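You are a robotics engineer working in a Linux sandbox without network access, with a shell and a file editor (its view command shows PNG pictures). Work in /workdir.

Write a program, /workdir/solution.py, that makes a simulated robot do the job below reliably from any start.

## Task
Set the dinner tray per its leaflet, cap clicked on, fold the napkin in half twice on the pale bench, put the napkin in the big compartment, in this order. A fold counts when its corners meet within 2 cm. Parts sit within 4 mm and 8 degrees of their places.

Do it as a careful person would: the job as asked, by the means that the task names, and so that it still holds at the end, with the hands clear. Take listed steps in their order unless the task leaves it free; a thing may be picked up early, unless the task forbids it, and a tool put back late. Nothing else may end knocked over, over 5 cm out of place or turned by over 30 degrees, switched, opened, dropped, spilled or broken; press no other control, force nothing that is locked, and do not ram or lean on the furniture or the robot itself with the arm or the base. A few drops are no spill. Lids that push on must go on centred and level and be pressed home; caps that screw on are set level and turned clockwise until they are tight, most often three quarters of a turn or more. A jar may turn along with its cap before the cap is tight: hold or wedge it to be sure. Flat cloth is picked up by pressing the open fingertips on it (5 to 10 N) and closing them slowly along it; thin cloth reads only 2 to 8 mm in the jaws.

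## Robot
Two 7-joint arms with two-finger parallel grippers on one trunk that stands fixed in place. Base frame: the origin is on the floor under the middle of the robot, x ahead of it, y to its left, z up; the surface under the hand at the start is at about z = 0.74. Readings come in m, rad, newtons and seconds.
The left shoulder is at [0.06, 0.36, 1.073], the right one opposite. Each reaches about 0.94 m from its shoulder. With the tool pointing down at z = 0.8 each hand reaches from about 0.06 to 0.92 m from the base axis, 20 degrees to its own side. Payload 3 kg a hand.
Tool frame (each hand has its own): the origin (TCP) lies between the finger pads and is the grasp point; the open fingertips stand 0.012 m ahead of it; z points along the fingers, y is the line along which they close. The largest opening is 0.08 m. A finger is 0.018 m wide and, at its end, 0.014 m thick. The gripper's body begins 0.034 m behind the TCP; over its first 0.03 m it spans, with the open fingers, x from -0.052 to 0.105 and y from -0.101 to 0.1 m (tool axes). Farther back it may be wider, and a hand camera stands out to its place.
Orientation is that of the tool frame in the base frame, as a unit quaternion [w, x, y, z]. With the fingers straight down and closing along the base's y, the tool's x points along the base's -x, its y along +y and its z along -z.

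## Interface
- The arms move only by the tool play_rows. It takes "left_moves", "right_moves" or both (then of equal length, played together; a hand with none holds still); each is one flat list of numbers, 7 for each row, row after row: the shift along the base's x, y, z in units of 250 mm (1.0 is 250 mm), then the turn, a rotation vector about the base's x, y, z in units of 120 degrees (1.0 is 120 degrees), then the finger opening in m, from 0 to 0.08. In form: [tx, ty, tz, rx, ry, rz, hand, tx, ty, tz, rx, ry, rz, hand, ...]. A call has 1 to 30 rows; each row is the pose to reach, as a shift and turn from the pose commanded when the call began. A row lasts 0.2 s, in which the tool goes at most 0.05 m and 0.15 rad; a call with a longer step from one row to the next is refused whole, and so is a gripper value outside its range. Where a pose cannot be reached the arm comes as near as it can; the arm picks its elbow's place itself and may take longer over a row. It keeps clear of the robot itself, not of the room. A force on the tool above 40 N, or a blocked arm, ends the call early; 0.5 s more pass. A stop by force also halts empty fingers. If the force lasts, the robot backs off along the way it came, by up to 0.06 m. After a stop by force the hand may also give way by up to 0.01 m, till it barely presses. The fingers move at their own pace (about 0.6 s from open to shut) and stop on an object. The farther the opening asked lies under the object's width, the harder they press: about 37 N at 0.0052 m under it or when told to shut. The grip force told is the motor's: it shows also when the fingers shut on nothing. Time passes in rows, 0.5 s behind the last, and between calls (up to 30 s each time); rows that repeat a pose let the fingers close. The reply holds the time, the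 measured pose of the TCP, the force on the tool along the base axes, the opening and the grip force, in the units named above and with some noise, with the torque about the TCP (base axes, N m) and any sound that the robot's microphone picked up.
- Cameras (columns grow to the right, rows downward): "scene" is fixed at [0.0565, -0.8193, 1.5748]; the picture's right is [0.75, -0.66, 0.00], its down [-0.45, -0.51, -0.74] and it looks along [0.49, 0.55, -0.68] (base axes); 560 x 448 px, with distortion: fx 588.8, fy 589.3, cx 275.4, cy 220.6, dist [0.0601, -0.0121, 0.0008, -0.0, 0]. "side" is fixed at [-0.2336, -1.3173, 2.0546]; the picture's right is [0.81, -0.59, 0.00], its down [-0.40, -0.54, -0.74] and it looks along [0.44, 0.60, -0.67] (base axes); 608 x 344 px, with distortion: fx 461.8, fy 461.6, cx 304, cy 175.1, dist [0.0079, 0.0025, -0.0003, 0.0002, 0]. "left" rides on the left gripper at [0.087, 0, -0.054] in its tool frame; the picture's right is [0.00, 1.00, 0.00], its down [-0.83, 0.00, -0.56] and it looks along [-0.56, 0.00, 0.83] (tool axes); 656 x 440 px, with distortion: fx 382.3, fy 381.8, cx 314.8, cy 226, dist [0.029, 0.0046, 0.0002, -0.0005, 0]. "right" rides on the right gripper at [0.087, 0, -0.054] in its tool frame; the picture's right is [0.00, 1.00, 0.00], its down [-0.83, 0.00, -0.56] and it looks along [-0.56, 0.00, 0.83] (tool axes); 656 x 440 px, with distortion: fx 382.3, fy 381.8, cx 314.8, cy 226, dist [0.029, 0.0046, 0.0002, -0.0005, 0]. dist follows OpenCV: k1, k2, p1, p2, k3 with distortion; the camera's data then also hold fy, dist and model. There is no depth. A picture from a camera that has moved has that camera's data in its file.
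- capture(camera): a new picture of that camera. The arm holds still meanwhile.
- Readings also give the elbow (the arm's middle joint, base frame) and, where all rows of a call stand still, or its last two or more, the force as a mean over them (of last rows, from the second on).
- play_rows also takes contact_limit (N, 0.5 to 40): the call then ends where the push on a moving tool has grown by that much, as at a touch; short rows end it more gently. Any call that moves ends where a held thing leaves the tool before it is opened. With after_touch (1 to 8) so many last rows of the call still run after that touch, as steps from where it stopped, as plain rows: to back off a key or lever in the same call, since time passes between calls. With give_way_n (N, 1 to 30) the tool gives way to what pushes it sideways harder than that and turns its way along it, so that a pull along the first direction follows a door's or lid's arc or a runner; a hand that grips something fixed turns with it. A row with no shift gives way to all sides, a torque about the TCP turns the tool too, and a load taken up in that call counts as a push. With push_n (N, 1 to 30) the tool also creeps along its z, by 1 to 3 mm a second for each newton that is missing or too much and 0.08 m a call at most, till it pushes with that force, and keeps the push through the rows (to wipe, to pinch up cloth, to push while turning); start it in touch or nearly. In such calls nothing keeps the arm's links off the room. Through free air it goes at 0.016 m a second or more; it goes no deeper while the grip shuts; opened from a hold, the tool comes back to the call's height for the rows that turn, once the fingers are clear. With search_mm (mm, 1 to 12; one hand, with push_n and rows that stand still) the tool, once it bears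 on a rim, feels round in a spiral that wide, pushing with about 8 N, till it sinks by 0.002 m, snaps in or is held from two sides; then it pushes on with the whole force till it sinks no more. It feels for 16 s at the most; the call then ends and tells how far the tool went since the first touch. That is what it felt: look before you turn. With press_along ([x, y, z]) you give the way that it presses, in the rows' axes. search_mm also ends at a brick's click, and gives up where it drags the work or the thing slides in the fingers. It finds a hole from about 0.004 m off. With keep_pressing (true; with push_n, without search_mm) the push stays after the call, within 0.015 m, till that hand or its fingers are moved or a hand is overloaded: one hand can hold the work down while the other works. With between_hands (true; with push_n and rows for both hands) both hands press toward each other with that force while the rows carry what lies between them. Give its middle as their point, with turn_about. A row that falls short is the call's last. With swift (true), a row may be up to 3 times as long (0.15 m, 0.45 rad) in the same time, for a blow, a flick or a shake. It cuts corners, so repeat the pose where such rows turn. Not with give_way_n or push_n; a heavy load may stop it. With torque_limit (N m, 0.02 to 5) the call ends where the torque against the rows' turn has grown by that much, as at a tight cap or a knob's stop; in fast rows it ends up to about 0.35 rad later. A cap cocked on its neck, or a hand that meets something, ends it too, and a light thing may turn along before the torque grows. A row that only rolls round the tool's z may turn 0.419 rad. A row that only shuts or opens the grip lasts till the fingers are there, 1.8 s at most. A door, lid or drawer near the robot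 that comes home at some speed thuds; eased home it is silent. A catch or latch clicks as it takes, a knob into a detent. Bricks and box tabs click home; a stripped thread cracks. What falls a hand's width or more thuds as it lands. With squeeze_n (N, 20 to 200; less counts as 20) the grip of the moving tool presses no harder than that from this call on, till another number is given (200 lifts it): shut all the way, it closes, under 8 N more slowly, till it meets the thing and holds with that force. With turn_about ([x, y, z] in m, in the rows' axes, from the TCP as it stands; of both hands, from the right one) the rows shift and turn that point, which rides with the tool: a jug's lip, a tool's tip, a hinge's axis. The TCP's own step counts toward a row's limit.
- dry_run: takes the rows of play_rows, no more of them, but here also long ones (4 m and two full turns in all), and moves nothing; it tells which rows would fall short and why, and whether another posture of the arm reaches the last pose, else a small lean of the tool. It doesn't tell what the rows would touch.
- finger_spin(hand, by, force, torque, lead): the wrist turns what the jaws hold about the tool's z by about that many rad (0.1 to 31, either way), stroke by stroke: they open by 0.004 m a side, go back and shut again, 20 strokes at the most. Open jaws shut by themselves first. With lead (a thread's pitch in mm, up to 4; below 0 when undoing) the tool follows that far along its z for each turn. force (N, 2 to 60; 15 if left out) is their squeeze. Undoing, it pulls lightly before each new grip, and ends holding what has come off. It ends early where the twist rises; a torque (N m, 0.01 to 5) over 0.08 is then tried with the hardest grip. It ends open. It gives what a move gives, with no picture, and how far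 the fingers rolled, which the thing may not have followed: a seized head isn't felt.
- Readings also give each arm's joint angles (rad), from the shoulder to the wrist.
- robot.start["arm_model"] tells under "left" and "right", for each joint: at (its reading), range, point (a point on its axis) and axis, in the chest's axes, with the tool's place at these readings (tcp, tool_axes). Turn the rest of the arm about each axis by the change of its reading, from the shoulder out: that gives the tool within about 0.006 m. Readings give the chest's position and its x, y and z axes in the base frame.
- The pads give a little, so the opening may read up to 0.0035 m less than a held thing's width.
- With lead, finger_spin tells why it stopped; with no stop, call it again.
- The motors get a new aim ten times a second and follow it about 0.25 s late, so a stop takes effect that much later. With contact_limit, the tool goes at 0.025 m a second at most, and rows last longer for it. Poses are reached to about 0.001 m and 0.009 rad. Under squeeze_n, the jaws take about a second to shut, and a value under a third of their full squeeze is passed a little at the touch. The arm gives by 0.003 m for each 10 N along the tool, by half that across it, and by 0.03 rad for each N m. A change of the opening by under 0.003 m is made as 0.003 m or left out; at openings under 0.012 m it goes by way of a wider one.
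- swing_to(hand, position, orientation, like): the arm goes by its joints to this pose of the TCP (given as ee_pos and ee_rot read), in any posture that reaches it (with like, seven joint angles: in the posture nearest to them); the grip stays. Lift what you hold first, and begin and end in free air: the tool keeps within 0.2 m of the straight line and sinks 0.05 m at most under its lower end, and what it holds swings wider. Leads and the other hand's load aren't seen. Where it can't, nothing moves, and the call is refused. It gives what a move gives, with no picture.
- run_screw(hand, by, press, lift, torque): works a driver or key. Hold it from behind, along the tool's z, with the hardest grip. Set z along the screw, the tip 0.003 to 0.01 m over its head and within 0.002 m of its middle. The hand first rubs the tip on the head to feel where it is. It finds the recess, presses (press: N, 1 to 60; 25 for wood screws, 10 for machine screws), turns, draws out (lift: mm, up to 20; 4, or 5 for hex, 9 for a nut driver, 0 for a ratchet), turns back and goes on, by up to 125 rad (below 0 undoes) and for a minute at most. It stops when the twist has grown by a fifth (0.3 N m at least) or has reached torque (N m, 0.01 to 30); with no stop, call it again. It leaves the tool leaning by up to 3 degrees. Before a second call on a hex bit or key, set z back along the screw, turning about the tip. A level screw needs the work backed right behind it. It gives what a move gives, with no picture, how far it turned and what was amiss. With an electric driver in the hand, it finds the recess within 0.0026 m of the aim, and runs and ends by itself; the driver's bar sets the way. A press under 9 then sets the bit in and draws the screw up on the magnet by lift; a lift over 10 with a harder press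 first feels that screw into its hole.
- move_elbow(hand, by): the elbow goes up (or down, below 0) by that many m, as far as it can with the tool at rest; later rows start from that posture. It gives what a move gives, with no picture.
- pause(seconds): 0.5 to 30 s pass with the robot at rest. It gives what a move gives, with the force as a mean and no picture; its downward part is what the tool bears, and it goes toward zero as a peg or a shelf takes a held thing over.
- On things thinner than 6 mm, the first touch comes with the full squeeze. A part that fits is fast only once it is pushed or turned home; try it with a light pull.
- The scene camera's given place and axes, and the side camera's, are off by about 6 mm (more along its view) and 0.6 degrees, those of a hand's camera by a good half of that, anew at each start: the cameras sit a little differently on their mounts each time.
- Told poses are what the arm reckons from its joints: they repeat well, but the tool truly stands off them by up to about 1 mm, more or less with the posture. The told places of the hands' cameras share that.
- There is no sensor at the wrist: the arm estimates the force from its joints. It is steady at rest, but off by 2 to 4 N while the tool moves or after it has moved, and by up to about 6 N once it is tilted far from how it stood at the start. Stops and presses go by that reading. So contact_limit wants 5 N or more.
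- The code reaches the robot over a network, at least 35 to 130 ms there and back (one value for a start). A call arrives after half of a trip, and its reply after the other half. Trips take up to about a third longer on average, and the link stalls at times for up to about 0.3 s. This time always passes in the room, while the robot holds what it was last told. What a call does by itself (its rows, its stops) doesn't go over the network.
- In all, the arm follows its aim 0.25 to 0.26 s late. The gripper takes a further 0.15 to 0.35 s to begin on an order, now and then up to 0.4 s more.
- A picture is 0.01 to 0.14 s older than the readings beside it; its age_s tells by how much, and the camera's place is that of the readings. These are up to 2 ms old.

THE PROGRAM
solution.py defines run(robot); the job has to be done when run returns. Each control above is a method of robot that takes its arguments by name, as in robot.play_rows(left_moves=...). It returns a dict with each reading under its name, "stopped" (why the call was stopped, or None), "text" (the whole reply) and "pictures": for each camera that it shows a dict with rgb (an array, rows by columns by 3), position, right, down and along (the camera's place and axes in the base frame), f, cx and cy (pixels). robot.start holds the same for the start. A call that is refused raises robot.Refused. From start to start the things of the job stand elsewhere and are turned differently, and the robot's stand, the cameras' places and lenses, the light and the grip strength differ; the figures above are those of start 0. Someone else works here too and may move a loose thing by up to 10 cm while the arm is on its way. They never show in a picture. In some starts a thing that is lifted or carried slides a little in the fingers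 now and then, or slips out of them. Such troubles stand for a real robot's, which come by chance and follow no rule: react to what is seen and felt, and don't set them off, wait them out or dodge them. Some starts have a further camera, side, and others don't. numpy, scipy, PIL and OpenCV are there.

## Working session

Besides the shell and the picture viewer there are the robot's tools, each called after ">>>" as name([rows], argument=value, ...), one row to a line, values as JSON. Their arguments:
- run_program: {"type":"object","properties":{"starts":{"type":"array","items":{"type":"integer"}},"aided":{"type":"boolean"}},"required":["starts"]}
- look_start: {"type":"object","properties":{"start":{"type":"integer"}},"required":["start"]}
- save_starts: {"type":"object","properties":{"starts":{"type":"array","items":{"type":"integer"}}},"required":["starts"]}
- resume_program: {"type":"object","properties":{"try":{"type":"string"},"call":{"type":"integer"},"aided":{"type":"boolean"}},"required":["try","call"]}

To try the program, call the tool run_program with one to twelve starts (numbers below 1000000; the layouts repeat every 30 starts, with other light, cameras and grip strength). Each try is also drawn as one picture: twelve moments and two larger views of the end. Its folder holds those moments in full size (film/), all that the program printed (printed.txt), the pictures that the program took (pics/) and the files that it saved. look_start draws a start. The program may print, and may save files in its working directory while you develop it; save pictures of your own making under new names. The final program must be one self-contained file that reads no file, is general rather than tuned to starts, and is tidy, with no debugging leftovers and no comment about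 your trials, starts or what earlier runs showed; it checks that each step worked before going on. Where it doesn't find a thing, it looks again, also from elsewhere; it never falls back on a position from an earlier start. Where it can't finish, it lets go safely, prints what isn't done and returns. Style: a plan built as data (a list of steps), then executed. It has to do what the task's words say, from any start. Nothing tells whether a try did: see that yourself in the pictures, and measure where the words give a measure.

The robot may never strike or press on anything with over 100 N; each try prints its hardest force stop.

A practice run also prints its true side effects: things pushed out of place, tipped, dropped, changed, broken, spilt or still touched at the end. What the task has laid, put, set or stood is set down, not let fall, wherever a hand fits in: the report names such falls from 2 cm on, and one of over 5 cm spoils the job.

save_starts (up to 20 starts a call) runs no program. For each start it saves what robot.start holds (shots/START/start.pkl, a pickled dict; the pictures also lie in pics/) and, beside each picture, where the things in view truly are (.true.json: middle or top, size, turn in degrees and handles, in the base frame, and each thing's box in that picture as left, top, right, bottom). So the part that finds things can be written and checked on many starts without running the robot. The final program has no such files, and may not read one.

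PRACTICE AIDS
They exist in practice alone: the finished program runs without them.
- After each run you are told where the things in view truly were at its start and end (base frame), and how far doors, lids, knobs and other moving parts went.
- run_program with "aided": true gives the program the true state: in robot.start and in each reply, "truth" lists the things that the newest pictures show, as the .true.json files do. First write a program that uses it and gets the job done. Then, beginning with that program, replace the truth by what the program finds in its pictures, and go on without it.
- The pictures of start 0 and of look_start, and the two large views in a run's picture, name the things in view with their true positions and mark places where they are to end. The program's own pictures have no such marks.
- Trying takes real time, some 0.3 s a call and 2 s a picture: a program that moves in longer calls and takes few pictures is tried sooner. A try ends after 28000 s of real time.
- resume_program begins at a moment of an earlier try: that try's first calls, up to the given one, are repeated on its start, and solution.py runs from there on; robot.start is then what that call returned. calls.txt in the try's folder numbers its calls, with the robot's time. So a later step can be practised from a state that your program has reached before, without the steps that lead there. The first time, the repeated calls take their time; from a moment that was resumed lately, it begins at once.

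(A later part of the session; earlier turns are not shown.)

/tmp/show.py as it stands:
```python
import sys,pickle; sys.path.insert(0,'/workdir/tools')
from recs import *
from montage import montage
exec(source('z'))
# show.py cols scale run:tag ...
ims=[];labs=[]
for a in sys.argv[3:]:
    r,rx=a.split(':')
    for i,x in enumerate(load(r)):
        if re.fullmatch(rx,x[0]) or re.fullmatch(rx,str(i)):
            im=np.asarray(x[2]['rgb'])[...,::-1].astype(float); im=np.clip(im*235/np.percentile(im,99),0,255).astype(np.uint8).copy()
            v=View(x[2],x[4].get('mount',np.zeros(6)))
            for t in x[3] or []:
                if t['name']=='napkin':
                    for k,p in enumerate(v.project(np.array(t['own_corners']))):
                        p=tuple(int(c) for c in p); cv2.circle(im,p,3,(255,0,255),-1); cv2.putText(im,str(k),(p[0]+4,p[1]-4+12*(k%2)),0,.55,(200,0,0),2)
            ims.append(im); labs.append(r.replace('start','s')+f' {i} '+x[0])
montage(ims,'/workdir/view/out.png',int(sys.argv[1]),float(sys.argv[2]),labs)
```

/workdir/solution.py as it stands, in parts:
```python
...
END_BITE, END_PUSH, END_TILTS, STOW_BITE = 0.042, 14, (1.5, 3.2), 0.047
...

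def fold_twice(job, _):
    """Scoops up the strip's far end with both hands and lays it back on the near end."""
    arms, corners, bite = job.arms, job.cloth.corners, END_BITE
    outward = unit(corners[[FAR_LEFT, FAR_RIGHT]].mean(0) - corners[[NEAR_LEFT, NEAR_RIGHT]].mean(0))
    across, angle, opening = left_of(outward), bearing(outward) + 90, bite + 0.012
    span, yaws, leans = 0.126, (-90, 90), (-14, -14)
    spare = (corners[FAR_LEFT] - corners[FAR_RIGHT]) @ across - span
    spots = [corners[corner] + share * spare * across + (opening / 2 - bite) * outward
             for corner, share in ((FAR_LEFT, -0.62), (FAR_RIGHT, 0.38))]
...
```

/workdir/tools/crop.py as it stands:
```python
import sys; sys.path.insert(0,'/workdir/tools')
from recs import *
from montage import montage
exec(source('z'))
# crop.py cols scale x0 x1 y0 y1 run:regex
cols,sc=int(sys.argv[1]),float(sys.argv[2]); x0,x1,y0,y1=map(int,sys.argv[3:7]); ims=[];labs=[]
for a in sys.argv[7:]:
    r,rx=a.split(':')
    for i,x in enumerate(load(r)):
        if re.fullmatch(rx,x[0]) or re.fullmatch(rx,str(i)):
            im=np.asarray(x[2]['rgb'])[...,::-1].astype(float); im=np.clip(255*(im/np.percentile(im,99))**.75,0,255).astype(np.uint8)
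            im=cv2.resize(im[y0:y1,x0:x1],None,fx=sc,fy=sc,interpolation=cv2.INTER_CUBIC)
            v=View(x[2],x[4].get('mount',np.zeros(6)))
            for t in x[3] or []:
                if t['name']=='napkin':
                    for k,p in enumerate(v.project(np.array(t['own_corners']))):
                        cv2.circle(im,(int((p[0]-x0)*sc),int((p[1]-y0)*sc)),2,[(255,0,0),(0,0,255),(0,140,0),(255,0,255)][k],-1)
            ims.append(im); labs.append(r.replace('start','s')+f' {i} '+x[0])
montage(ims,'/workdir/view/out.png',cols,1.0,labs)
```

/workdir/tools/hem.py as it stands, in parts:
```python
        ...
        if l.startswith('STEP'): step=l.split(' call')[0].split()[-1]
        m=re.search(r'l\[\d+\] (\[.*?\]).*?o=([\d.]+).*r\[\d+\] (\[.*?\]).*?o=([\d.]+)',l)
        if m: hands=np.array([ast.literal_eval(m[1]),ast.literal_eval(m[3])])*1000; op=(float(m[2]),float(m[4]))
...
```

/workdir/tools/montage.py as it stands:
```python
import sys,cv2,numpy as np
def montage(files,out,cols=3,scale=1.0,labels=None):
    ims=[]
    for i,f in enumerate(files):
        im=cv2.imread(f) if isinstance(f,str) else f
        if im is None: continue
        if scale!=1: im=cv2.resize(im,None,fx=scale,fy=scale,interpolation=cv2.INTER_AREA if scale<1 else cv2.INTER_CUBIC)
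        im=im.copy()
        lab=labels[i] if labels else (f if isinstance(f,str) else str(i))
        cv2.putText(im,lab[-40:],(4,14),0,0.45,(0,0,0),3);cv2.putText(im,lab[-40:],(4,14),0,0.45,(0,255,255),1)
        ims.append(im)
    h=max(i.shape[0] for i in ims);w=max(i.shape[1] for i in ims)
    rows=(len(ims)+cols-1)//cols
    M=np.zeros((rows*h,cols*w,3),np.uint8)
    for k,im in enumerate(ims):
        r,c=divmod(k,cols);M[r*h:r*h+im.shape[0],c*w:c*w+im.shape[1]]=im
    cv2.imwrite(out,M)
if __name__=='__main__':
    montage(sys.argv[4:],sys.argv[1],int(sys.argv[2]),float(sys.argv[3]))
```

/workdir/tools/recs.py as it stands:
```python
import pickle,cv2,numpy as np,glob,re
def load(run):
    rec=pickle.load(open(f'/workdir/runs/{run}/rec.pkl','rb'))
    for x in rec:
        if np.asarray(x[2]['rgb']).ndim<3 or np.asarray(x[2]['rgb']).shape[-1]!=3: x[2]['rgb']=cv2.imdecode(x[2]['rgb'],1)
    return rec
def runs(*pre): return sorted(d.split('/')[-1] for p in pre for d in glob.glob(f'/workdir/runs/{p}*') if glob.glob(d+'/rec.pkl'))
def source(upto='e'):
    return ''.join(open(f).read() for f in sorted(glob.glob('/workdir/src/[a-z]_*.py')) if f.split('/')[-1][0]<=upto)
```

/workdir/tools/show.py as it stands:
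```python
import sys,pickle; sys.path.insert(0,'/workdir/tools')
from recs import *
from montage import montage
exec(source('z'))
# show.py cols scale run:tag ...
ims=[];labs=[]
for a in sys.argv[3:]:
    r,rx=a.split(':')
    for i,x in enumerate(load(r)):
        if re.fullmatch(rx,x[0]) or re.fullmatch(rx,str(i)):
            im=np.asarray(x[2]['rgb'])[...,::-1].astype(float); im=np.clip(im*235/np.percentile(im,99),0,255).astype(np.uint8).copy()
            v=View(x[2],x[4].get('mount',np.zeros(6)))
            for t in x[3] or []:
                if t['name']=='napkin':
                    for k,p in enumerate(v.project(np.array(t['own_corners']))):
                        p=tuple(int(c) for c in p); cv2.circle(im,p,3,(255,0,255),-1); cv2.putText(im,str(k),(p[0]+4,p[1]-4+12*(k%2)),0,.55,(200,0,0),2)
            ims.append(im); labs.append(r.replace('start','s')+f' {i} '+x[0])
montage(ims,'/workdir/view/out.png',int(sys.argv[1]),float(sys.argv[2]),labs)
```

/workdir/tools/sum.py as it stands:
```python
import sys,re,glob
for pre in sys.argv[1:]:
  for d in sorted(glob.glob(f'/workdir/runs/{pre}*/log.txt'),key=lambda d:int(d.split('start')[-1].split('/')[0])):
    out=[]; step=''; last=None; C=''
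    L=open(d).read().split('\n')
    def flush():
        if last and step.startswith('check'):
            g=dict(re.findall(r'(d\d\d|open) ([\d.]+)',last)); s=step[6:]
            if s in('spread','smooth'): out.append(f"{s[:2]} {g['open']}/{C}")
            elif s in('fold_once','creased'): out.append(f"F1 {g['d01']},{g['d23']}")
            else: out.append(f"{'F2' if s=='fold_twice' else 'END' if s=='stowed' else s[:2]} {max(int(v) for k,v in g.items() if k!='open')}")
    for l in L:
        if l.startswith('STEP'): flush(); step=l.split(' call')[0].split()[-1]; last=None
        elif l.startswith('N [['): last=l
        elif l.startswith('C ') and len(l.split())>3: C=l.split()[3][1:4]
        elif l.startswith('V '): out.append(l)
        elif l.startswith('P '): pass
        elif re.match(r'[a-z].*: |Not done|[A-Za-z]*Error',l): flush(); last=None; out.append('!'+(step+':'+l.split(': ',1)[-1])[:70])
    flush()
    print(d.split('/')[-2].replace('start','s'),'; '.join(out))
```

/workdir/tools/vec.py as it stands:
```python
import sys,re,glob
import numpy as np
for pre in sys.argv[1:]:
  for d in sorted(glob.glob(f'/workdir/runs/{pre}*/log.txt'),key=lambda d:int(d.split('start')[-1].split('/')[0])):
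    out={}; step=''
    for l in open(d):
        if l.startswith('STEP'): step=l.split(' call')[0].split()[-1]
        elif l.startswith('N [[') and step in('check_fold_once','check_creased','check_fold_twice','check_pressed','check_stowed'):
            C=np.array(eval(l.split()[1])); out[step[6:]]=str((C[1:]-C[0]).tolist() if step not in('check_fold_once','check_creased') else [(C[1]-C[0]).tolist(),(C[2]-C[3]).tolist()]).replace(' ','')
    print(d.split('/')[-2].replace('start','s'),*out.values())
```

```bash
cd /workdir; python3 tools/sum.py 110; python3 tools/vec.py 110; python3 tools/hem.py 110; cat > tools/rel.py <<'E'
import sys,glob,ast,numpy as np
for d in sorted(glob.glob(f'/workdir/runs/{sys.argv[1]}_*')):
    for l in open(d+'/log.txt'):
        if l.startswith('N '+sys.argv[2]) and '[[' in l:
            C=np.array(ast.literal_eval(l[l.index('[['):l.index(']]')+2])); print(d[-3:].replace('t',' '),C[0].tolist(),str((C[1:]-C[0]).tolist()).replace(' ',''))
E
python3 tools/rel.py 110 released
```

```text
110_s32 sp 0.95/.89; sm 0.99/.94; F1 12,11; V 0.751; F2 25; pr 18; END 13
110_s33 sp 0.86/.82; sm 0.92/.86; sm 0.9/.86; sm 0.91/.86; sm 0.9/.79; !check_smooth:smooth the napkin; fold the napkin in half; fold it in ha
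110_s34 sp 0.91/.86; sm 0.98/.93; F1 12,6; V 0.751; F2 19; pr 13; END 13
110_s36 sp 0.93/.87; sm 1.0/.94; F1 10,7; V 0.751; F2 24; pr 17; END 15
110_s37 sp 0.96/.91; sm 1.0/.94; F1 9,8; V 0.755; F2 19; pr 20; END 19
110_s38 sp 0.91/.85; sm 0.98/.92; F1 17,7; V 0.751; F2 81; pr 83; END 84
110_s39 sp 0.95/.89; sm 0.99/.94; F1 11,6; V 0.755; !fold_twice:a layer of the napkin stayed on the bench; F2 317; V 0.755; !fold_twice:a layer of the napkin stayed on the bench; F2 321; V 0.755; !fold_twice:the left arm fell short; F2 320; V 0.755; F2 38; !check_fold_twice:fold it in half again; press the fold flat; put the n
110_s41 sp 0.95/.89; sm 1.0/.94; F1 11,7; V 0.755; F2 24; pr 20; END 21
110_s42 sp 0.89/.82; sm 0.96/.90; F1 18,36; V 0.751; !fold_twice:the fingers did not get hold of the napkin; F2 292; V 0.751; !fold_twice:the left arm fell short; F2 292; V 0.751; !fold_twice:the left arm fell short; F2 292; V 0.751; !fold_twice:the left arm fell short; F2 292; !check_fold_twice:fold it in half again; press the fold flat; put the n
110_s44 sp 0.94/.89; sm 1.0/.94; F1 12,8; V 0.751; F2 23; pr 15; END 15
110_s47 sp 0.95/.89; sm 0.99/.94; F1 14,10; V 0.755; F2 24; pr 25; END 23
110_s50 sp 0.95/.89; sm 0.99/.94; F1 12,8; V 0.751; F2 29; pr 20; END 14
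110_s32 [[4,-11,4],[4,-10,0]] [[4,-13,0],[16,-4,19],[3,3,10]] [[5,-13,0],[5,-2,6],[2,3,7]] [[7,-8,0],[1,-9,8],[-2,-7,9]]
110_s33
110_s34 [[6,-9,-6],[2,-6,-1]] [[2,-10,-8],[8,-8,9],[-2,-5,10]] [[4,-10,-3],[-2,-5,6],[-5,-4,5]] [[3,-9,-4],[-1,-10,5],[-6,-8,5]]
110_s36 [[3,-10,1],[4,-6,-1]] [[3,-11,0],[12,-2,20],[8,2,19]] [[4,-10,-1],[6,1,7],[3,5,7]] [[6,-6,0],[2,4,8],[0,5,8]]
110_s37 [[5,-7,-3],[3,-7,-1]] [[3,-7,0],[3,1,17],[-13,-3,9]] [[3,-8,0],[-11,2,7],[-14,2,0]] [[2,-5,0],[-10,2,8],[-15,3,0]]
110_s38 [[14,-9,0],[2,-7,-1]] [[9,-12,0],[75,-31,-1],[71,-20,15]] [[9,-9,-1],[78,-28,1],[65,-20,14]] [[6,-8,-1],[78,-30,-2],[65,-22,11]]
110_s39 [[4,-10,0],[2,-6,-1]] [[6,-13,0],[-1,16,12],[-9,22,5]]
110_s41 [[4,-10,1],[3,-6,-1]] [[4,-11,0],[12,1,17],[4,-3,23]] [[5,-10,-1],[-6,1,8],[-10,0,7]] [[6,-10,-1],[-11,1,6],[-12,-1,5]]
110_s42 [[6,-10,14],[34,-11,-2]] [[3,-10,14],[289,-1,44],[267,2,44]]
110_s44 [[4,-11,0],[3,-7,-1]] [[3,-11,0],[11,-7,18],[10,-2,20]] [[4,-10,0],[6,-2,9],[3,1,10]] [[5,-3,0],[0,-11,10],[0,-5,10]]
110_s47 [[2,-13,6],[6,-8,-1]] [[4,-14,0],[0,-2,4],[-12,4,3]] [[5,-13,-1],[3,0,2],[-13,4,3]] [[7,-10,0],[-4,-5,2],[-15,-5,2]]
110_s50 [[2,-11,-3],[3,-7,-1]] [[0,-12,0],[16,-7,23],[3,4,18]] [[2,-11,0],[5,4,10],[1,8,5]] [[2,-7,0],[0,4,9],[-3,3,8]]
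 32 x 496 free-hand -77.0 y 39.0 c2,c3 from tips [[2, 7, -2], [2, 16, -1]] op [4.1 4.1] moved [0 0] F2 [[16, -4, 19], [3, 3, 10]]
 34 x 548 free-hand -75.0 y 41.0 c2,c3 from tips [[0, 9, -4], [0, 14, -2]] op [2.6 9.9] moved [-1  1] F2 [[8, -8, 9], [-2, -5, 10]]
 36 x 550 free-hand -80.0 y 41.0 c2,c3 from tips [[0, 10, -4], [1, 15, -2]] op [ 3.4 11. ] moved [-1  0] F2 [[12, -2, 20], [8, 2, 19]]
 37 x 551 free-hand -75.0 y 45.0 c2,c3 from tips [[1, 10, -6], [1, 4, 15]] op [ 3.6 10.7] moved [-1 -1] F2 [[3, 1, 17], [-13, -3, 9]]
 38 x 551 free-hand -72.0 y 42.0 c2,c3 from tips [[1, 4, -8], [1, 4, 17]] op [2.9 8. ] moved [2 4] F2 [[75, -31, -1], [71, -20, 15]]
 39 x 537 free-hand -61.0 y 16.0 c2,c3 from tips [[0, 2, -1], [-1, 8, 30]] op [2.9 2.9] moved [-6 -1] F2 [[-1, 16, 12], [-9, 22, 5]]
 41 x 549 free-hand -81.0 y 32.0 c2,c3 from tips [[1, 8, -4], [1, 15, -2]] op [3.2 2.8] moved [-1  1] F2 [[12, 1, 17], [4, -3, 23]]
 42 x 559 free-hand -276.0 y 2.0 c2,c3 from tips [[11, 1, -95], [-11, 4, -95]] op [54.1 54.1] moved [0 0] F2 [[289, -1, 44], [267, 2, 44]]
 44 x 550 free-hand -80.0 y 38.0 c2,c3 from tips [[1, 10, -4], [1, 17, -1]] op [3. 7.] moved [-2 -1] F2 [[11, -7, 18], [10, -2, 20]]
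 47 x 501 free-hand -80.0 y 37.0 c2,c3 from tips [[0, 6, -5], [0, 14, -3]] op [4.4 2.9] moved [-2  0] F2 [[0, -2, 4], [-12, 4, 3]]
 50 x 597 free-hand -72.0 y 42.0 c2,c3 from tips [[1, 7, -6], [5, 14, 12]] op [8.5 8.2] moved [-2 -1] F2 [[16, -7, 23], [3, 4, 18]]
 32 [417, -66, 741] [[4,-13,0],[16,-6,18],[12,2,16]]
 34 [471, -75, 749] [[3,-8,-8],[44,-9,6],[40,2,13]]
 36 [468, -65, 741] [[3,-11,0],[14,-3,22],[8,2,19]]
 37 [475, -69, 744] [[2,-9,-3],[34,-11,6],[59,-8,18]]
 38 [474, -49, 747] [[11,-10,-1],[81,-17,-2],[97,-15,11]]
 39 [474, -80, 741] [[3,-15,1],[70,4,7],[81,8,19]]
 41 [466, -41, 741] [[4,-10,0],[45,1,6],[46,2,7]]
 44 [468, -73, 741] [[3,-11,0],[11,-7,18],[10,-2,20]]
 47 [419, -73, 741] [[3,-13,0],[46,-1,19],[44,2,20]]
 50 [526, -26, 744] [[-2,-12,-2],[59,-8,0],[62,-4,12]]
```

```bash
cd /workdir; python3 tools/show.py 5 0.42 "110_start33:see_napkin|take_edge" "110_start42:see_napkin" ; grep -n "^N \[\[\|^STEP\|^C " runs/110_start33/log.txt | cut -c1-150 | sed -n 1,40p
```

```text
1:STEP look round <lambda> call 0
34:STEP spread the napkin on the bench spread call 21
38:C take_edge True 0.227 [[587, 332], [592, 188], [747, 196], [756, 336]] [144, 155, 140, 169]
39:N [[613,327,741],[594,187,741],[751,199,741],[734,344,741]] open 0.25 d01 141 d23 146 d03 122 d12 157 d02 188 d13 210
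44:C spread True 0.094 [[595, 299], [591, 184], [695, 165], [686, 249]] [114, 106, 85, 104]
45:N [[613,327,741],[594,187,741],[751,199,741],[734,344,741]] open 0.25 d01 141 d23 146 d03 122 d12 157 d02 188 d13 210
56:C spread False 0.252 [[540, 298], [562, 172], [774, 263], [756, 313]] [128, 231, 54, 217]
57:N [[557,300,741],[599,63,762],[770,211,741],[759,311,741]] open 0.47 d01 242 d23 101 d03 202 d12 227 d02 231 d13 296
64:C spread False 0.232 [[745, 316], [560, 298], [632, 125], [776, 268]] [186, 188, 203, 57]
65:N [[576,307,741],[599,64,762],[770,211,741],[754,312,741]] open 0.44 d01 245 d23 102 d03 178 d12 226 d02 216 d13 293
75:STEP spread the napkin on the bench check_spread call 47
80:C overlook True 0.823 [[359, -70], [344, -342], [632, -405], [651, -84]] [273, 295, 322, 292]
81:N [[371,-69,746],[347,-332,755],[629,-400,744],[649,-81,741]] open 0.86 d01 264 d23 320 d03 278 d12 290 d02 420 d13 393
82:STEP smooth the napkin smooth call 50
90:STEP smooth the napkin check_smooth call 57
97:C overlook True 0.861 [[333, -68], [325, -358], [628, -391], [631, -73]] [290, 304, 319, 298]
98:N [[347,-65,741],[322,-346,746],[627,-388,741],[629,-71,741]] open 0.92 d01 282 d23 317 d03 282 d12 308 d02 427 d13 412
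99:STEP smooth the napkin smooth call 62
109:STEP smooth the napkin check_smooth call 71
114:C overlook True 0.864 [[313, -72], [313, -364], [616, -389], [608, -70]] [292, 304, 319, 295]
115:N [[328,-69,741],[308,-351,744],[615,-386,741],[606,-68,741]] open 0.9 d01 283 d23 318 d03 278 d12 309 d02 428 d13 411
116:STEP smooth the napkin smooth call 74
124:STEP smooth the napkin check_smooth call 81
129:C overlook True 0.860 [[299, -75], [302, -373], [598, -388], [583, -71]] [298, 296, 318, 284]
130:N [[303,-73,741],[292,-353,745],[597,-385,741],[580,-68,741]] open 0.91 d01 280 d23 317 d03 277 d12 307 d02 429 d13 405
131:STEP smooth the napkin smooth call 84
139:STEP smooth the napkin check_smooth call 91
144:C overlook True 0.796 [[299, -94], [307, -398], [573, -387], [546, -68]] [305, 266, 320, 248]
145:N [[289,-98,682],[267,-359,736],[572,-383,741],[543,-67,741]] open 0.9 d01 267 d23 317 d03 263 d12 306 d02 406 d13 402
```

View /workdir/view/out.png

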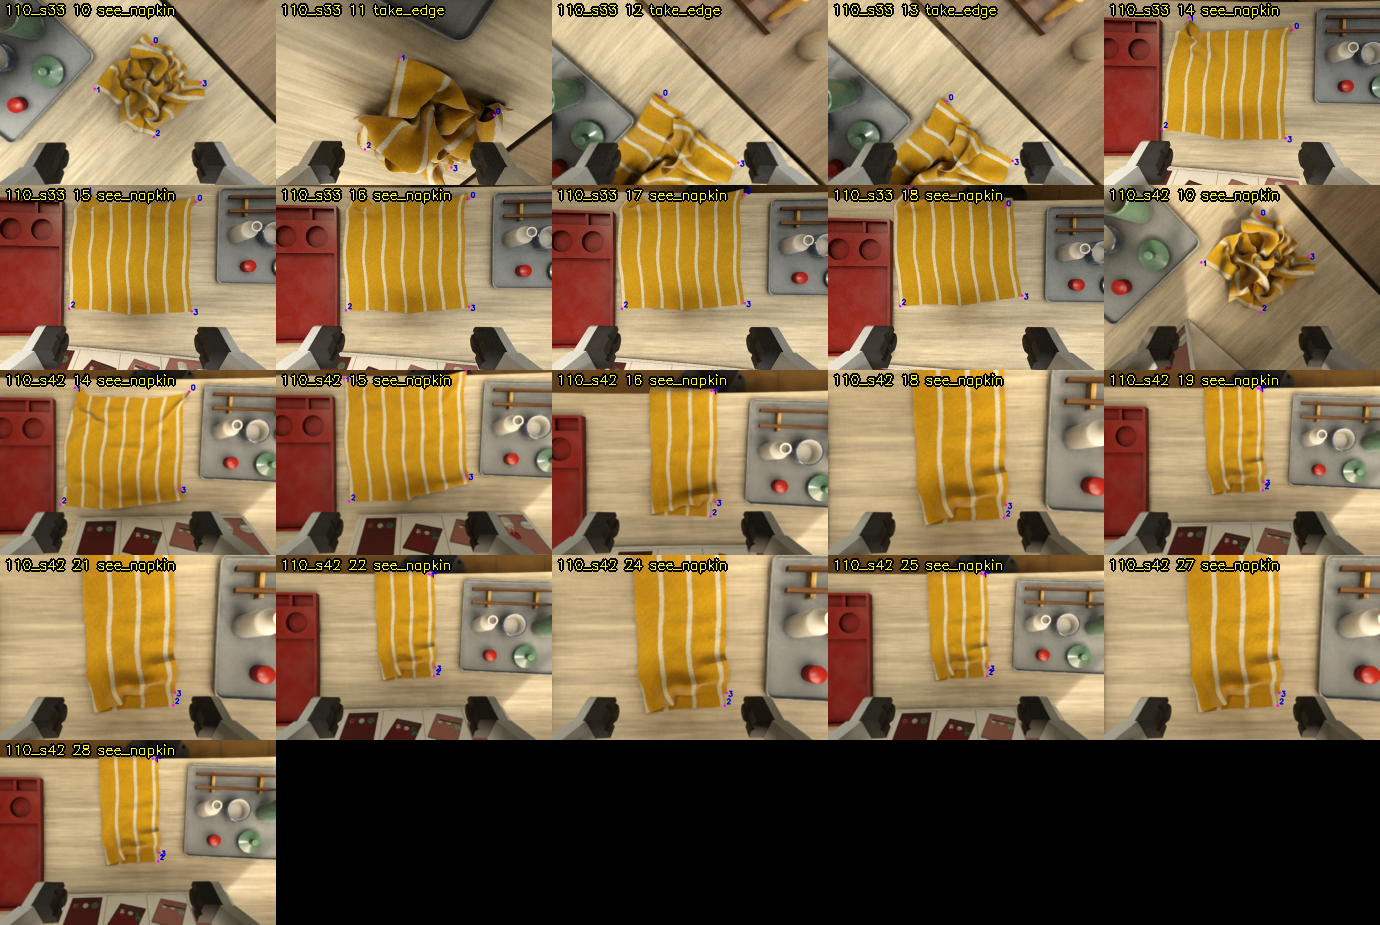

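```bash
cd /workdir; python3 tools/crop.py 3 1.4 130 440 0 310 "110_start33:14|15|16" "110_start42:14|15|16"; grep "^N \[\[\|^STEP\|^C \|^P " runs/110_start42/log.txt | cut -c1-150 | sed -n 9,26p; grep "^P " runs/110_start33/log.txt
```

```text
N [[548,316,741],[598,54,770],[774,214,741],[758,335,741]] open 0.47 d01 268 d23 122 d03 211 d12 240 d02 248 d13 325
C spread False 0.293 [[545, 322], [619, 141], [755, 234], [753, 333]] [195, 165, 99, 208]
N [[542,318,741],[598,54,770],[775,213,741],[755,334,741]] open 0.45 d01 271 d23 123 d03 214 d12 240 d02 256 d13 322
P [('left', 0.0019, 37.2)]
STEP spread the napkin on the bench check_spread call 48
C overlook True 0.820 [[332, -56], [319, -345], [623, -390], [613, -70]] [289, 307, 320, 281]
N [[332,-57,747],[320,-351,741],[623,-390,741],[583,-79,741]] open 0.89 d01 294 d23 314 d03 252 d12 305 d02 442 d13 378
STEP smooth the napkin smooth call 51
STEP smooth the napkin check_smooth call 58
C overlook True 0.901 [[297, -64], [307, -377], [621, -368], [575, -52]] [314, 315, 320, 278]
N [[287,-63,741],[304,-377,741],[623,-367,741],[557,-60,741]] open 0.96 d01 314 d23 314 d03 270 d12 319 d02 453 d13 406
STEP fold the napkin in half fold_once call 65
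P [('left', 0.0021, 32.7), ('right', 0.0019, 30.9)]
STEP fold the napkin in half check_fold_once call 77
C overlook True 0.422 [[297, -94], [297, -251], [584, -253], [587, -106]] [157, 287, 147, 290]
N [[275,-92,702],[281,-102,716],[587,-109,741],[553,-98,743]] open 0.49 d01 18 d23 36 d03 281 d12 307 d02 315 d13 273
STEP fold it in half again fold_twice call 82
C g False 0.278 [[449, -94], [353, -256], [586, -257], [592, -105]] [189, 233, 152, 143]
P [('right', 0.0021, 26.4)]
P [('left', 0.0025, 4.4)]
```

View /workdir/view/out.png

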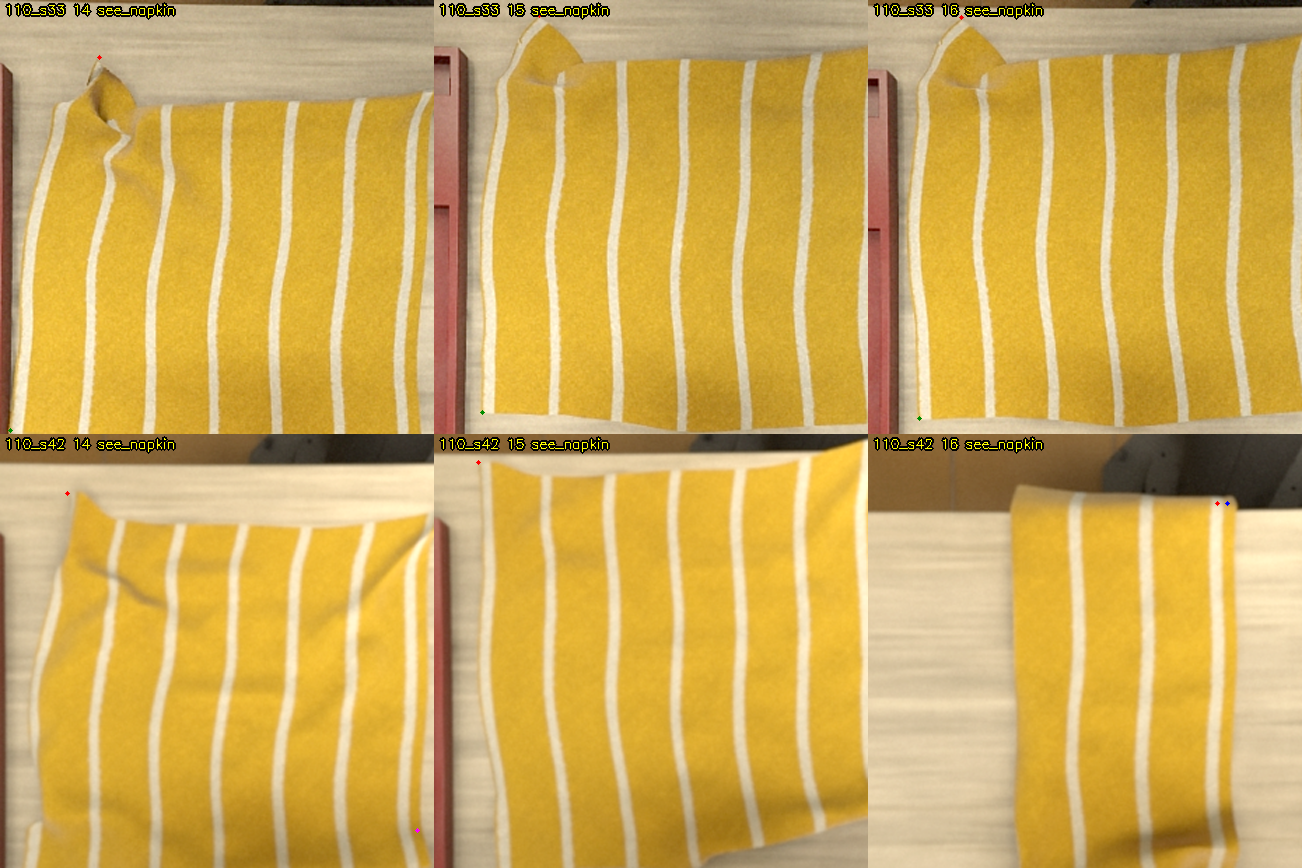

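```bash
cd /workdir; grep -n "fell short" -B4 runs/110_start42/log.txt | cut -c1-260 | sed -n 1,14p; grep -n "fell short" -B5 runs/110_start39/log.txt | cut -c1-260;  grep -n "fell short" -B3 runs/109_start32/log.txt | cut -c1-260; grep -n "did not get hold" -B9 runs/110_start42/log.txt | cut -c1-260
```

```text
167-C g False 0.259 [[432, -94], [346, -259], [585, -240], [573, -92]] [186, 240, 148, 142]
168-N [[281,-96,697],[284,-106,711],[570,-97,741],[548,-94,741]] open 0.47 d01 17 d23 22 d03 271 d12 288 d02 292 d13 266
169-C left sees [ 0.5734 -0.0923]
170-  #108 play_rows {'squeeze_n': 200} rt=2.0 t=233.1 | l[7] [0.5566, -0.1052, 0.8044] F[0.5, -1.3, 0.2] o=0.0541 g=0.1 | r[7] [0.5672, -0.2347, 0.8011] F[0.8, 0.1, 0.6] o=0.0541 g=0.0 || left hand SHORT: row 4 (row 4: the arm would meet the other arm; short 
171:fold it in half again: the left arm fell short
--
194-C g False 0.264 [[431, -93], [345, -259], [586, -241], [574, -91]] [187, 241, 150, 143]
195-N [[281,-96,697],[284,-106,711],[570,-97,741],[548,-94,741]] open 0.47 d01 17 d23 22 d03 271 d12 288 d02 292 d13 266
196-C left sees [ 0.5743 -0.0913]
197-  #121 play_rows {'squeeze_n': 200} rt=2.6 t=255.0 | l[7] [0.5562, -0.1049, 0.8096] F[-0.4, 0.0, 0.3] o=0.0541 g=0.0 | r[7] [0.5668, -0.2353, 0.8025] F[0.0, 0.5, 1.1] o=0.0541 g=0.2 || left hand SHORT: row 4 (row 4: the arm would meet the other arm; short 
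198:fold it in half again: the left arm fell short
--
221-C g False 0.264 [[433, -93], [348, -258], [585, -240], [574, -92]] [185, 238, 148, 141]
222-N [[281,-96,697],[284,-106,711],[570,-97,741],[548,-94,741]] open 0.47 d01 17 d23 22 d03 271 d12 288 d02 292 d13 266
220-C g False 0.230 [[451, -82], [536, -408], [571, -412], [624, -122]] [337, 35, 294, 178]
221-N [[327,-81,741],[331,-91,741],[625,-127,741],[558,-76,820]] open 0.41 d01 11 d23 115 d03 244 d12 296 d02 302 d13 241
222-C left sees [ 0.6274 -0.1283]
223-  #132 play_rows {} rt=6.2 t=273.2 | l[4] [0.5915, -0.0986, 0.7771] F[-0.8, -0.9, -0.4] o=0.012 g=18.8 | r[4] [0.5852, -0.2294, 0.7767] F[1.3, -1.5, 1.1] o=0.0025 g=21.2
224-  #133 play_rows {} rt=5.3 t=274.1 | l[14] [0.5964, -0.0999, 0.7658] F[-0.4, 0.0, 0.8] o=0.012 g=18.4 | r[14] [0.5928, -0.229, 0.7603] F[1.9, -0.4, -1.2] o=0.0027 g=21.2 || left hand SHORT: row 2 (row 2: the arm would meet the other arm; short by 0.006 m a
225:fold it in half again: the left arm fell short
140-N [[274,-89,716],[276,-101,721],[586,-96,741],[581,-88,742]] open 0.51 d01 13 d23 9 d03 308 d12 311 d02 313 d13 306
141-C left sees [ 0.5843 -0.0947]
142-  #90 play_rows {'squeeze_n': 200} rt=2.3 t=221.3 | l[7] [0.5689, -0.1084, 0.8051] F[-2.0, 0.0, 0.1] o=0.0578 g=0.0 | r[7] [0.5824, -0.2389, 0.8021] F[-0.4, 1.6, -0.2] o=0.0581 g=0.1 || left hand SHORT: row 4 (row 4: the arm would meet the other arm; short
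143:fold it in half again: the left arm fell short
133-C left sees [ 0.592  -0.1041]
134-  #86 play_rows {'squeeze_n': 200} rt=3.8 t=196.2 | l[7] [0.5708, -0.1189, 0.7777] F[-0.9, -1.7, -0.5] o=0.0541 g=0.1 | r[7] [0.569, -0.2487, 0.7774] F[0.2, -0.1, 1.3] o=0.0541 g=0.0
135-  #87 play_rows {} rt=5.8 t=197.3 | l[2] [0.5719, -0.1195, 0.7579] F[-0.7, -0.6, -1.1] o=0.0541 g=0.1 | r[2] [0.569, -0.2482, 0.757] F[0.5, 1.0, 1.4] o=0.0541 g=0.2
136-  #88 play_rows {'push_n': 14, 'press_along': [0, 0, -1]} rt=30.9 t=201.9 | l[20] [0.5508, -0.119, 0.7536] F[4.0, -0.4, 14.4] o=0.0085 g=14.0 | r[20] [0.5516, -0.2479, 0.7543] F[14.4, 0.5, 14.8] o=0.0 g=29.0
137-  #89 play_rows {} rt=5.6 t=202.8 | l[2] [0.5478, -0.1178, 0.7538] F[1.2, -0.4, 2.8] o=0.0061 g=3.9 | r[2] [0.5449, -0.2472, 0.7546] F[3.9, 0.0, 3.1] o=0.0 g=28.4
138-  #90 play_rows {'squeeze_n': 200} rt=10.9 t=205.0 | r[8] [0.5682, -0.2483, 0.7753] F[0.4, 0.5, 1.0] o=0.0538 g=0.0
139-  #91 play_rows {} rt=5.1 t=206.0 | r[2] [0.5692, -0.2476, 0.7575] F[0.0, 0.5, 0.3] o=0.0538 g=0.0
140-  #92 play_rows {'push_n': 14, 'press_along': [0, 0, -1]} rt=10.7 t=208.2 | r[20] [0.5687, -0.2493, 0.7544] F[0.8, -0.1, 0.9] o=0.0462 g=0.0 || stops so far: 1, the hardest at 40 N / stopped in row 9 (right hand): the force on the tool passed its limit at 
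141-  #93 play_rows {} rt=7.5 t=209.5 | r[2] [0.569, -0.249, 0.7624] F[1.4, 0.1, 0.1] o=0.0 g=28.8 || stops so far: 1, the hardest at 40 N
142:fold it in half again: the fingers did not get hold of the napkin
```

```bash
cd /workdir; python3 tools/show.py 4 0.5 "110_start39:1[6-9]|2[0-9]" "110_start38:1[6-9]|2[01]"
```

```text
(no output)
```

View /workdir/view/out.png

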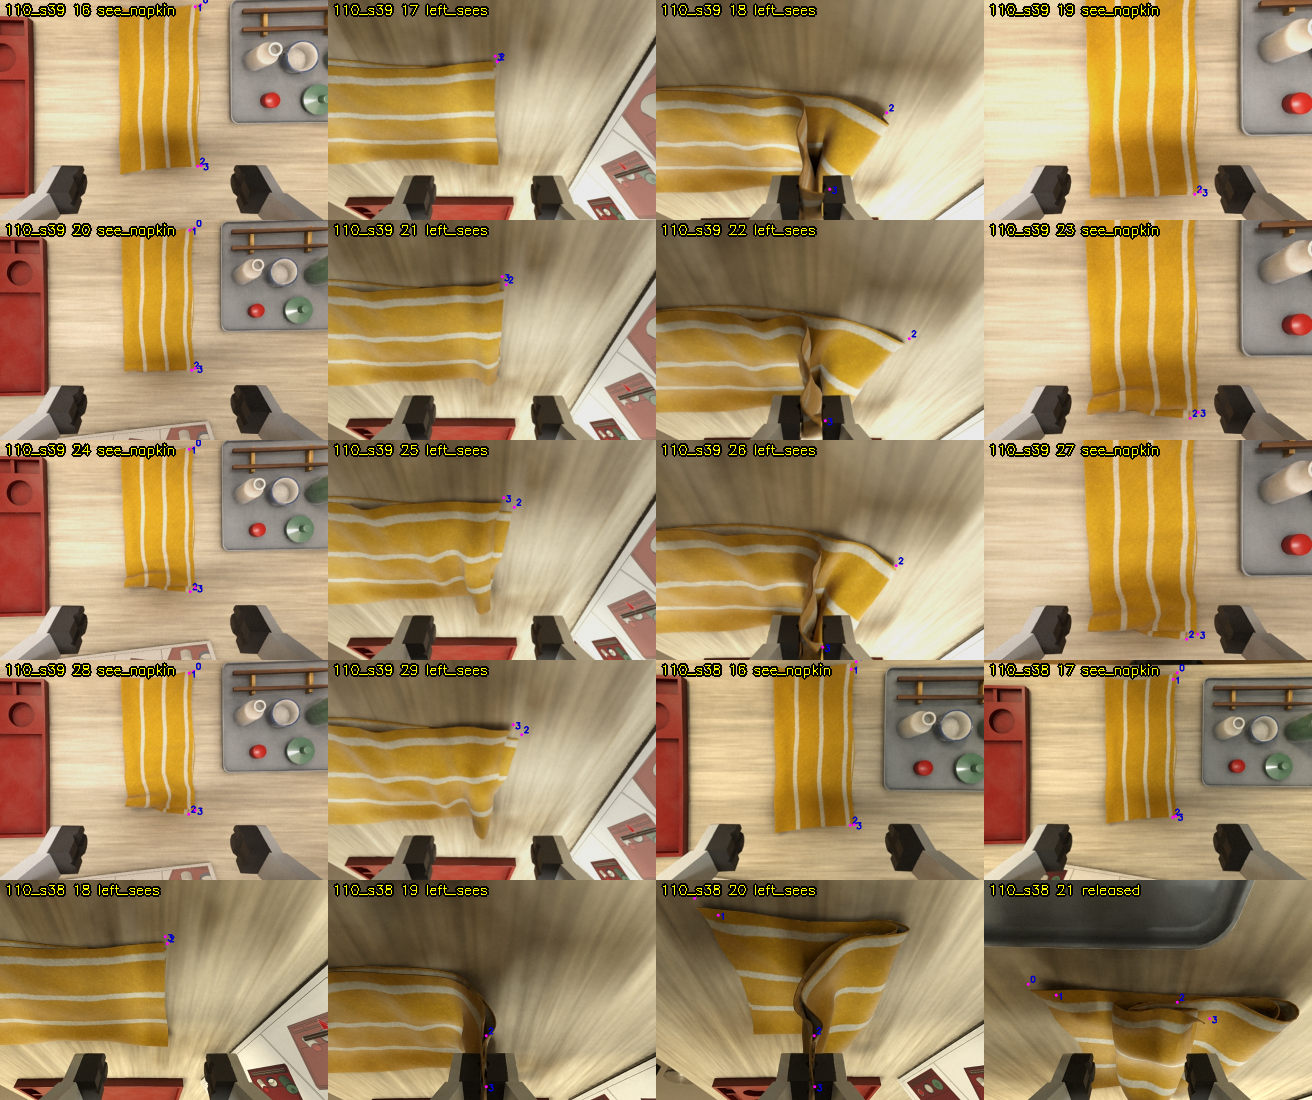

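```bash
cd /workdir; cat > tools/scoops.py <<'E'
import sys,re,glob,ast,numpy as np
rows={}
for d in sorted(glob.glob('/workdir/runs/*')):
    n=int(d.split('/')[-1][:3])
    if n<int(sys.argv[1]): continue
    try: src=open(d+'/solution.py').read(); L=open(d+'/log.txt').read().split('\n')
    except Exception: continue
    m=re.search(r'END_BITE, END_PUSH, END_TILTS, STOW_BITE = (.*)',src)
    if m: par=m[1]
    else:
        f=src[src.index('def fold_twice'):]; f=f[:f.index('\ndef ')]
        par=' '.join(re.findall(r'job.cloth.corners, ([\d.]+)',f)+re.findall(r'pinch\(arms, grips, (.*)\)',f))
    step='';V='';k=0;H=None
    for l in L:
        if l.startswith('STEP'): step=l.split(' call')[0].split()[-1]; k=0
        if l.startswith('V ') and n<109: V=l[:40]
        m=re.search(r'l\[\d+\] (\[.*?\]).*?o=([\d.]+).*r\[\d+\] (\[.*?\]).*?o=([\d.]+)',l)
        if m: H=np.array(ast.literal_eval(m[1]))*1000; op=(float(m[2]),float(m[4]))
        if step=='fold_twice' and l.startswith('P '): k=1
        elif step=='fold_twice' and k==1 and l.startswith('N [['):
            C=np.array(ast.literal_eval(l[2:l.index(']]')+2])); k=2; r=C[2:]-H+(0,0,12)
            cls='MISS' if C[2,2]<748 or C[3,2]<748 else 'up' if r[1,2]>8 else 'three' if r[0,1]<3 else 'ok'
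            rows.setdefault((n,par,V),[]).append(f"{d[-2:].strip('t')}:{cls}({op[0]*1000:.0f},{op[1]*1000:.0f})")
for k,v in rows.items(): print(*k,'|',*v)
E
python3 tools/scoops.py 90
```

```text
90 0.042  | 18:up(3,9) 21:MISS(11,8)
91 0.042  | 21:up(4,9)
92 0.042 opening, *SCOOP V 0 (12, 0.004, (1.9, 3.6)) | 21:up(5,5)
93 0.042 opening, *SCOOP V 0 (18, 0.004, (1.6, 3.3)) | 20:ok(2,4)
93 0.042 opening, *SCOOP V 1 (18, 0.004, (2.2, 4.0)) | 20:ok(5,5)
93 0.042 opening, *SCOOP V 2 (12, 0.004, (1.9, 3.6)) | 20:ok(3,3)
93 0.042 opening, *SCOOP V 3 (12, 0.004, (1.3, 3.0)) | 20:ok(7,3)
94 0.042 opening, 18, tilts=(1.9, 3.6)  | 12:ok(4,3) 9:ok(5,3)
98 0.042 opening, 18, tilts=(1.9, 3.6)  | 9:ok(4,12)
102 0.042 opening, 18, tilts=(1.9, 3.6)  | 22:ok(3,8) 23:ok(4,3) 25:ok(4,4)
106 0.042 opening, 18, tilts=(1.9, 3.6)  | 32:ok(4,4) 40:ok(4,3) 42:MISS(8,3) 42:ok(5,6) 43:MISS(11,5) 43:three(2,3) 44:ok(3,5) 45:ok(3,4) 46:ok(3,8) 47:ok(3,3) 48:ok(5,8) 49:ok(5,3) 54:MISS(10,3) 54:ok(3,2)
107 0.05, 14, (1.5, 3.2), 0.05 V 0.049 0.048 | 32:ok(6,10) 52:ok(4,9)
107 0.05, 14, (1.5, 3.2), 0.05 V 0.054 0.048 | 42:up(3,3) 50:ok(3,3) 54:three(10,3)
107 0.05, 14, (1.5, 3.2), 0.05 V 0.049 0.055 | 43:ok(3,8) 55:ok(4,11)
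107 0.05, 14, (1.5, 3.2), 0.05 V 0.054 0.055 | 45:MISS(10,2) 45:three(3,3) 53:up(3,3)
108 opening, END_PUSH, tilts=END_TILTS V 0.046 False | 33:ok(4,10) 34:ok(4,10) 37:ok(4,12) 38:up(6,9) 41:ok(3,8) 50:ok(5,12)
108 opening, END_PUSH, tilts=END_TILTS V 0.054 False | 35:up(2,2) 39:MISS(12,3) 39:ok(3,2) 47:ok(3,3)
108 opening, END_PUSH, tilts=END_TILTS V 0.046 True | 36:ok(3,5) 44:ok(4,11)
109 0.046, 14, (1.5, 3.2), 0.047  | 32:ok(4,4) 33:ok(6,10) 34:ok(4,12) 35:ok(3,3) 36:three(4,11) 37:up(4,12) 38:ok(6,9) 39:three(3,11) 41:ok(3,8) 42:ok(3,9) 44:ok(5,7) 50:ok(3,2)
110 0.042, 14, (1.5, 3.2), 0.047  | 32:ok(4,4) 34:ok(3,10) 36:ok(4,11) 37:up(4,11) 38:up(3,8) 39:MISS(12,10) 39:MISS(11,13) 39:MISS(12,2) 39:up(3,3) 41:ok(3,3) 44:ok(3,7) 47:ok(4,3) 50:up(8,8)
```

```bash
cd /workdir; grep -h "meet the other arm" runs/11*/log.txt runs/109*/log.txt | grep -v "crease" | sed 's/.*||//' | cut -c1-330 | head -6; grep -n "fell short" -B9 runs/109_start32/log.txt | cut -c1-200 | grep "#"; python3 - <<'E'
import sys; sys.path.insert(0,'/workdir/tools')
from recs import *
import numpy as np
for r,i in (('109_start32',18),('110_start32',17),('110_start34',17),('110_start42',20)):
    R=load(r)
    for j,x in enumerate(R):
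        if x[0]=='left_sees':
            s=x[4]; print(r,j,[np.round(s[k],2).tolist() for k in s if 'joint' in k or 'elbow' in k]); 
            if r!='110_start42' and r!='109_start32': break
E
cat dev/kin.py | head -40
```

```text
 left hand SHORT: row 2 (row 2: the arm would meet the other arm; short by 0.006 m and 0.035 rad)
 left hand SHORT: row 2 (row 2: the arm would meet the other arm; short by 0.019 m and 0.0 rad)
 left hand SHORT: row 1 (row 1: the arm would meet the other arm; short by 0.035 m and 0.0 rad)
 left hand SHORT: row 3 (row 3: the arm would meet the other arm; short by 0.011 m and 0.0 rad) / stops so far: 1, the hardest at 40 N
 left hand SHORT: row 4 (row 4: the arm would meet the other arm; short by 0.003 m and 0.017 rad) / stops so far: 1, the hardest at 40 N
 left hand SHORT: row 4 (row 4: the arm would meet the other arm; short by 0.007 m and 0.035 rad) / stops so far: 1, the hardest at 40 N
135-  #87 play_rows {} rt=3.7 t=217.3 | l[17] [0.5429, -0.0226, 0.9315] F[0.0, 1.1, 1.3] o=0.0578 g=0.0 | r[17] [0.5474, -0.3253, 0.9316] F[0.5, 1.0, 0.3] o=0.0581 g=0.1
136-  #88 play_rows {} rt=1.7 t=218.8 | l[4] [0.5751, -0.1008, 0.8466] F[-0.4, 0.2, 1.3] o=0.0578 g=0.0 | r[4] [0.5763, -0.2426, 0.847] F[0.5, 1.7, 0.2] o=0.0581 g=0.2
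137-  #89 capture {'camera': 'left'} rt=1.2
142-  #90 play_rows {'squeeze_n': 200} rt=2.3 t=221.3 | l[7] [0.5689, -0.1084, 0.8051] F[-2.0, 0.0, 0.1] o=0.0578 g=0.0 | r[7] [0.5824, -0.2389, 0.8021] F[-0.4, 1.6, -0.2] o=0.0581 g=0.1 || left hand 
109_start32 18 [[0.91, 0.68, -0.22, 1.75, 0.55, 0.63, -1.24], [0.23, 0.17, 1.27], [0.31, 0.33, -0.11, 2.3, 0.55, 0.55, -1.84], [0.23, -0.31, 1.35], [3.32, 0.0], [0.18, -2.79]]
109_start32 21 [[0.7, 0.66, 0.01, 1.76, 0.32, 0.59, -1.1], [0.26, 0.19, 1.27], [0.18, 0.32, 0.02, 2.3, 0.48, 0.53, -1.81], [0.23, -0.33, 1.35], [3.32, -1.22], [4.19, -2.79]]
109_start32 22 [[0.71, 0.63, 0.09, 1.96, 0.29, 0.4, -1.04], [0.25, 0.19, 1.28], [0.12, 0.29, 0.15, 2.51, 0.62, 0.34, -1.9], [0.23, -0.33, 1.35], [3.49, -0.7], [4.19, -2.97]]
109_start32 23 [[0.72, 0.52, 0.1, 2.02, 0.28, 0.44, -1.02], [0.23, 0.2, 1.31], [0.13, 0.16, 0.13, 2.57, 0.57, 0.41, -1.84], [0.19, -0.33, 1.37], [3.49, -1.22], [4.01, -1.92]]
110_start32 17 [[0.6, 0.66, 0.12, 1.77, 0.22, 0.57, -1.05], [0.27, 0.21, 1.27], [-0.07, 0.34, 0.26, 2.31, 0.33, 0.49, -1.7], [0.24, -0.35, 1.35], [3.32, -2.44], [4.01, -2.79]]
110_start34 17 [[0.26, 0.87, 0.5, 1.52, -0.29, 0.7, -0.78], [0.33, 0.25, 1.22], [-0.02, 0.44, 0.17, 2.12, 0.31, 0.58, -1.71], [0.27, -0.35, 1.32], [3.14, -3.32], [4.19, -2.79]]
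110_start42 17 [[0.59, 0.67, 0.14, 1.74, 0.19, 0.58, -1.05], [0.27, 0.2, 1.27], [-0.05, 0.31, 0.22, 2.35, 0.37, 0.47, -1.71], [0.23, -0.35, 1.35], [3.14, -2.09], [4.01, -2.97]]
110_start42 20 [[0.58, 0.63, 0.15, 1.84, 0.16, 0.53, -0.98], [0.26, 0.21, 1.28], [0.27, 0.3, -0.06, 2.33, 0.55, 0.52, -1.87], [0.23, -0.32, 1.35], [3.32, -2.09], [4.19, -2.79]]
110_start42 23 [[0.65, 0.62, 0.08, 1.83, 0.26, 0.54, -1.04], [0.26, 0.2, 1.28], [0.34, 0.31, -0.12, 2.33, 0.57, 0.53, -1.88], [0.23, -0.31, 1.35], [3.32, -1.74], [4.19, -2.79]]
110_start42 26 [[0.74, 0.62, -0.01, 1.83, 0.35, 0.55, -1.09], [0.25, 0.19, 1.28], [0.35, 0.31, -0.14, 2.33, 0.56, 0.54, -1.87], [0.23, -0.31, 1.35], [3.32, -1.22], [4.19, -2.79]]
import numpy as np,pickle
from scipy.spatial.transform import Rotation as Ro
S=pickle.load(open('/workdir/shots/0/start.pkl','rb'))
def fk(h,q,M=None):
    m=(M or S['arm_model'])[h]; P=np.array(m['point']); Ax=np.array(m['axis']); tcp=np.array(m['tcp']); R=np.array(m['tool_axes']).T
    P=P.copy(); Ax=Ax.copy()
    for i in range(7):
        r=Ro.from_rotvec(Ax[i]/np.linalg.norm(Ax[i])*(q[i]-m['at'][i])).as_matrix()
        P[i+1:]=(P[i+1:]-P[i])@r.T+P[i]; Ax[i+1:]=Ax[i+1:]@r.T; tcp=r@(tcp-P[i])+P[i]; R=r@R
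    J=np.vstack([np.cross(Ax,tcp-P).T,Ax.T])
    return tcp+[0,0,1.073],R,J,P+[0,0,1.073]
if __name__=='__main__':
    np.set_printoptions(precision=2,suppress=True,linewidth=200)
    for h,q in [('right',[-0.581, 0.553, 0.583, 2.56, -0.614, 0.145, -1.028]),('right',[-0.38, 0.567, 0.546, 2.513, -0.607, 0.134, -0.876]),('right',[-0.14, 0.511, 0.457, 2.608, -0.607, 0.019, -0.705]),('right',[-0.562, 0.719, 0.623, 2.229, -0.569, 0.358, -1.098]),('right',[-0.892, 0.712, 0.791, 2.58, -0.452, 0.127, -1.328]),('right',[-1.121, 0.972, 1.009, 2.456, -1.389, 0.586, -0.55]),('left',[0.862, 1.065, 0.157, 1.246, -0.18, 0.836, -0.513]),('right',[0.035, 0.417, 0.234, 2.552, 0.7, 0.171, -2.014]),('right',[0.314, 0.508, -0.082, 2.347, 0.131, 0.293, -1.45])]:
        p,R,J,P=fk(h,q); E=np.linalg.pinv(J.T)
        print(p,'sv',np.linalg.svd(J)[1][-2:],'Fz per Nm',E[2],'|F|',np.linalg.norm(E[:3],axis=1))
```

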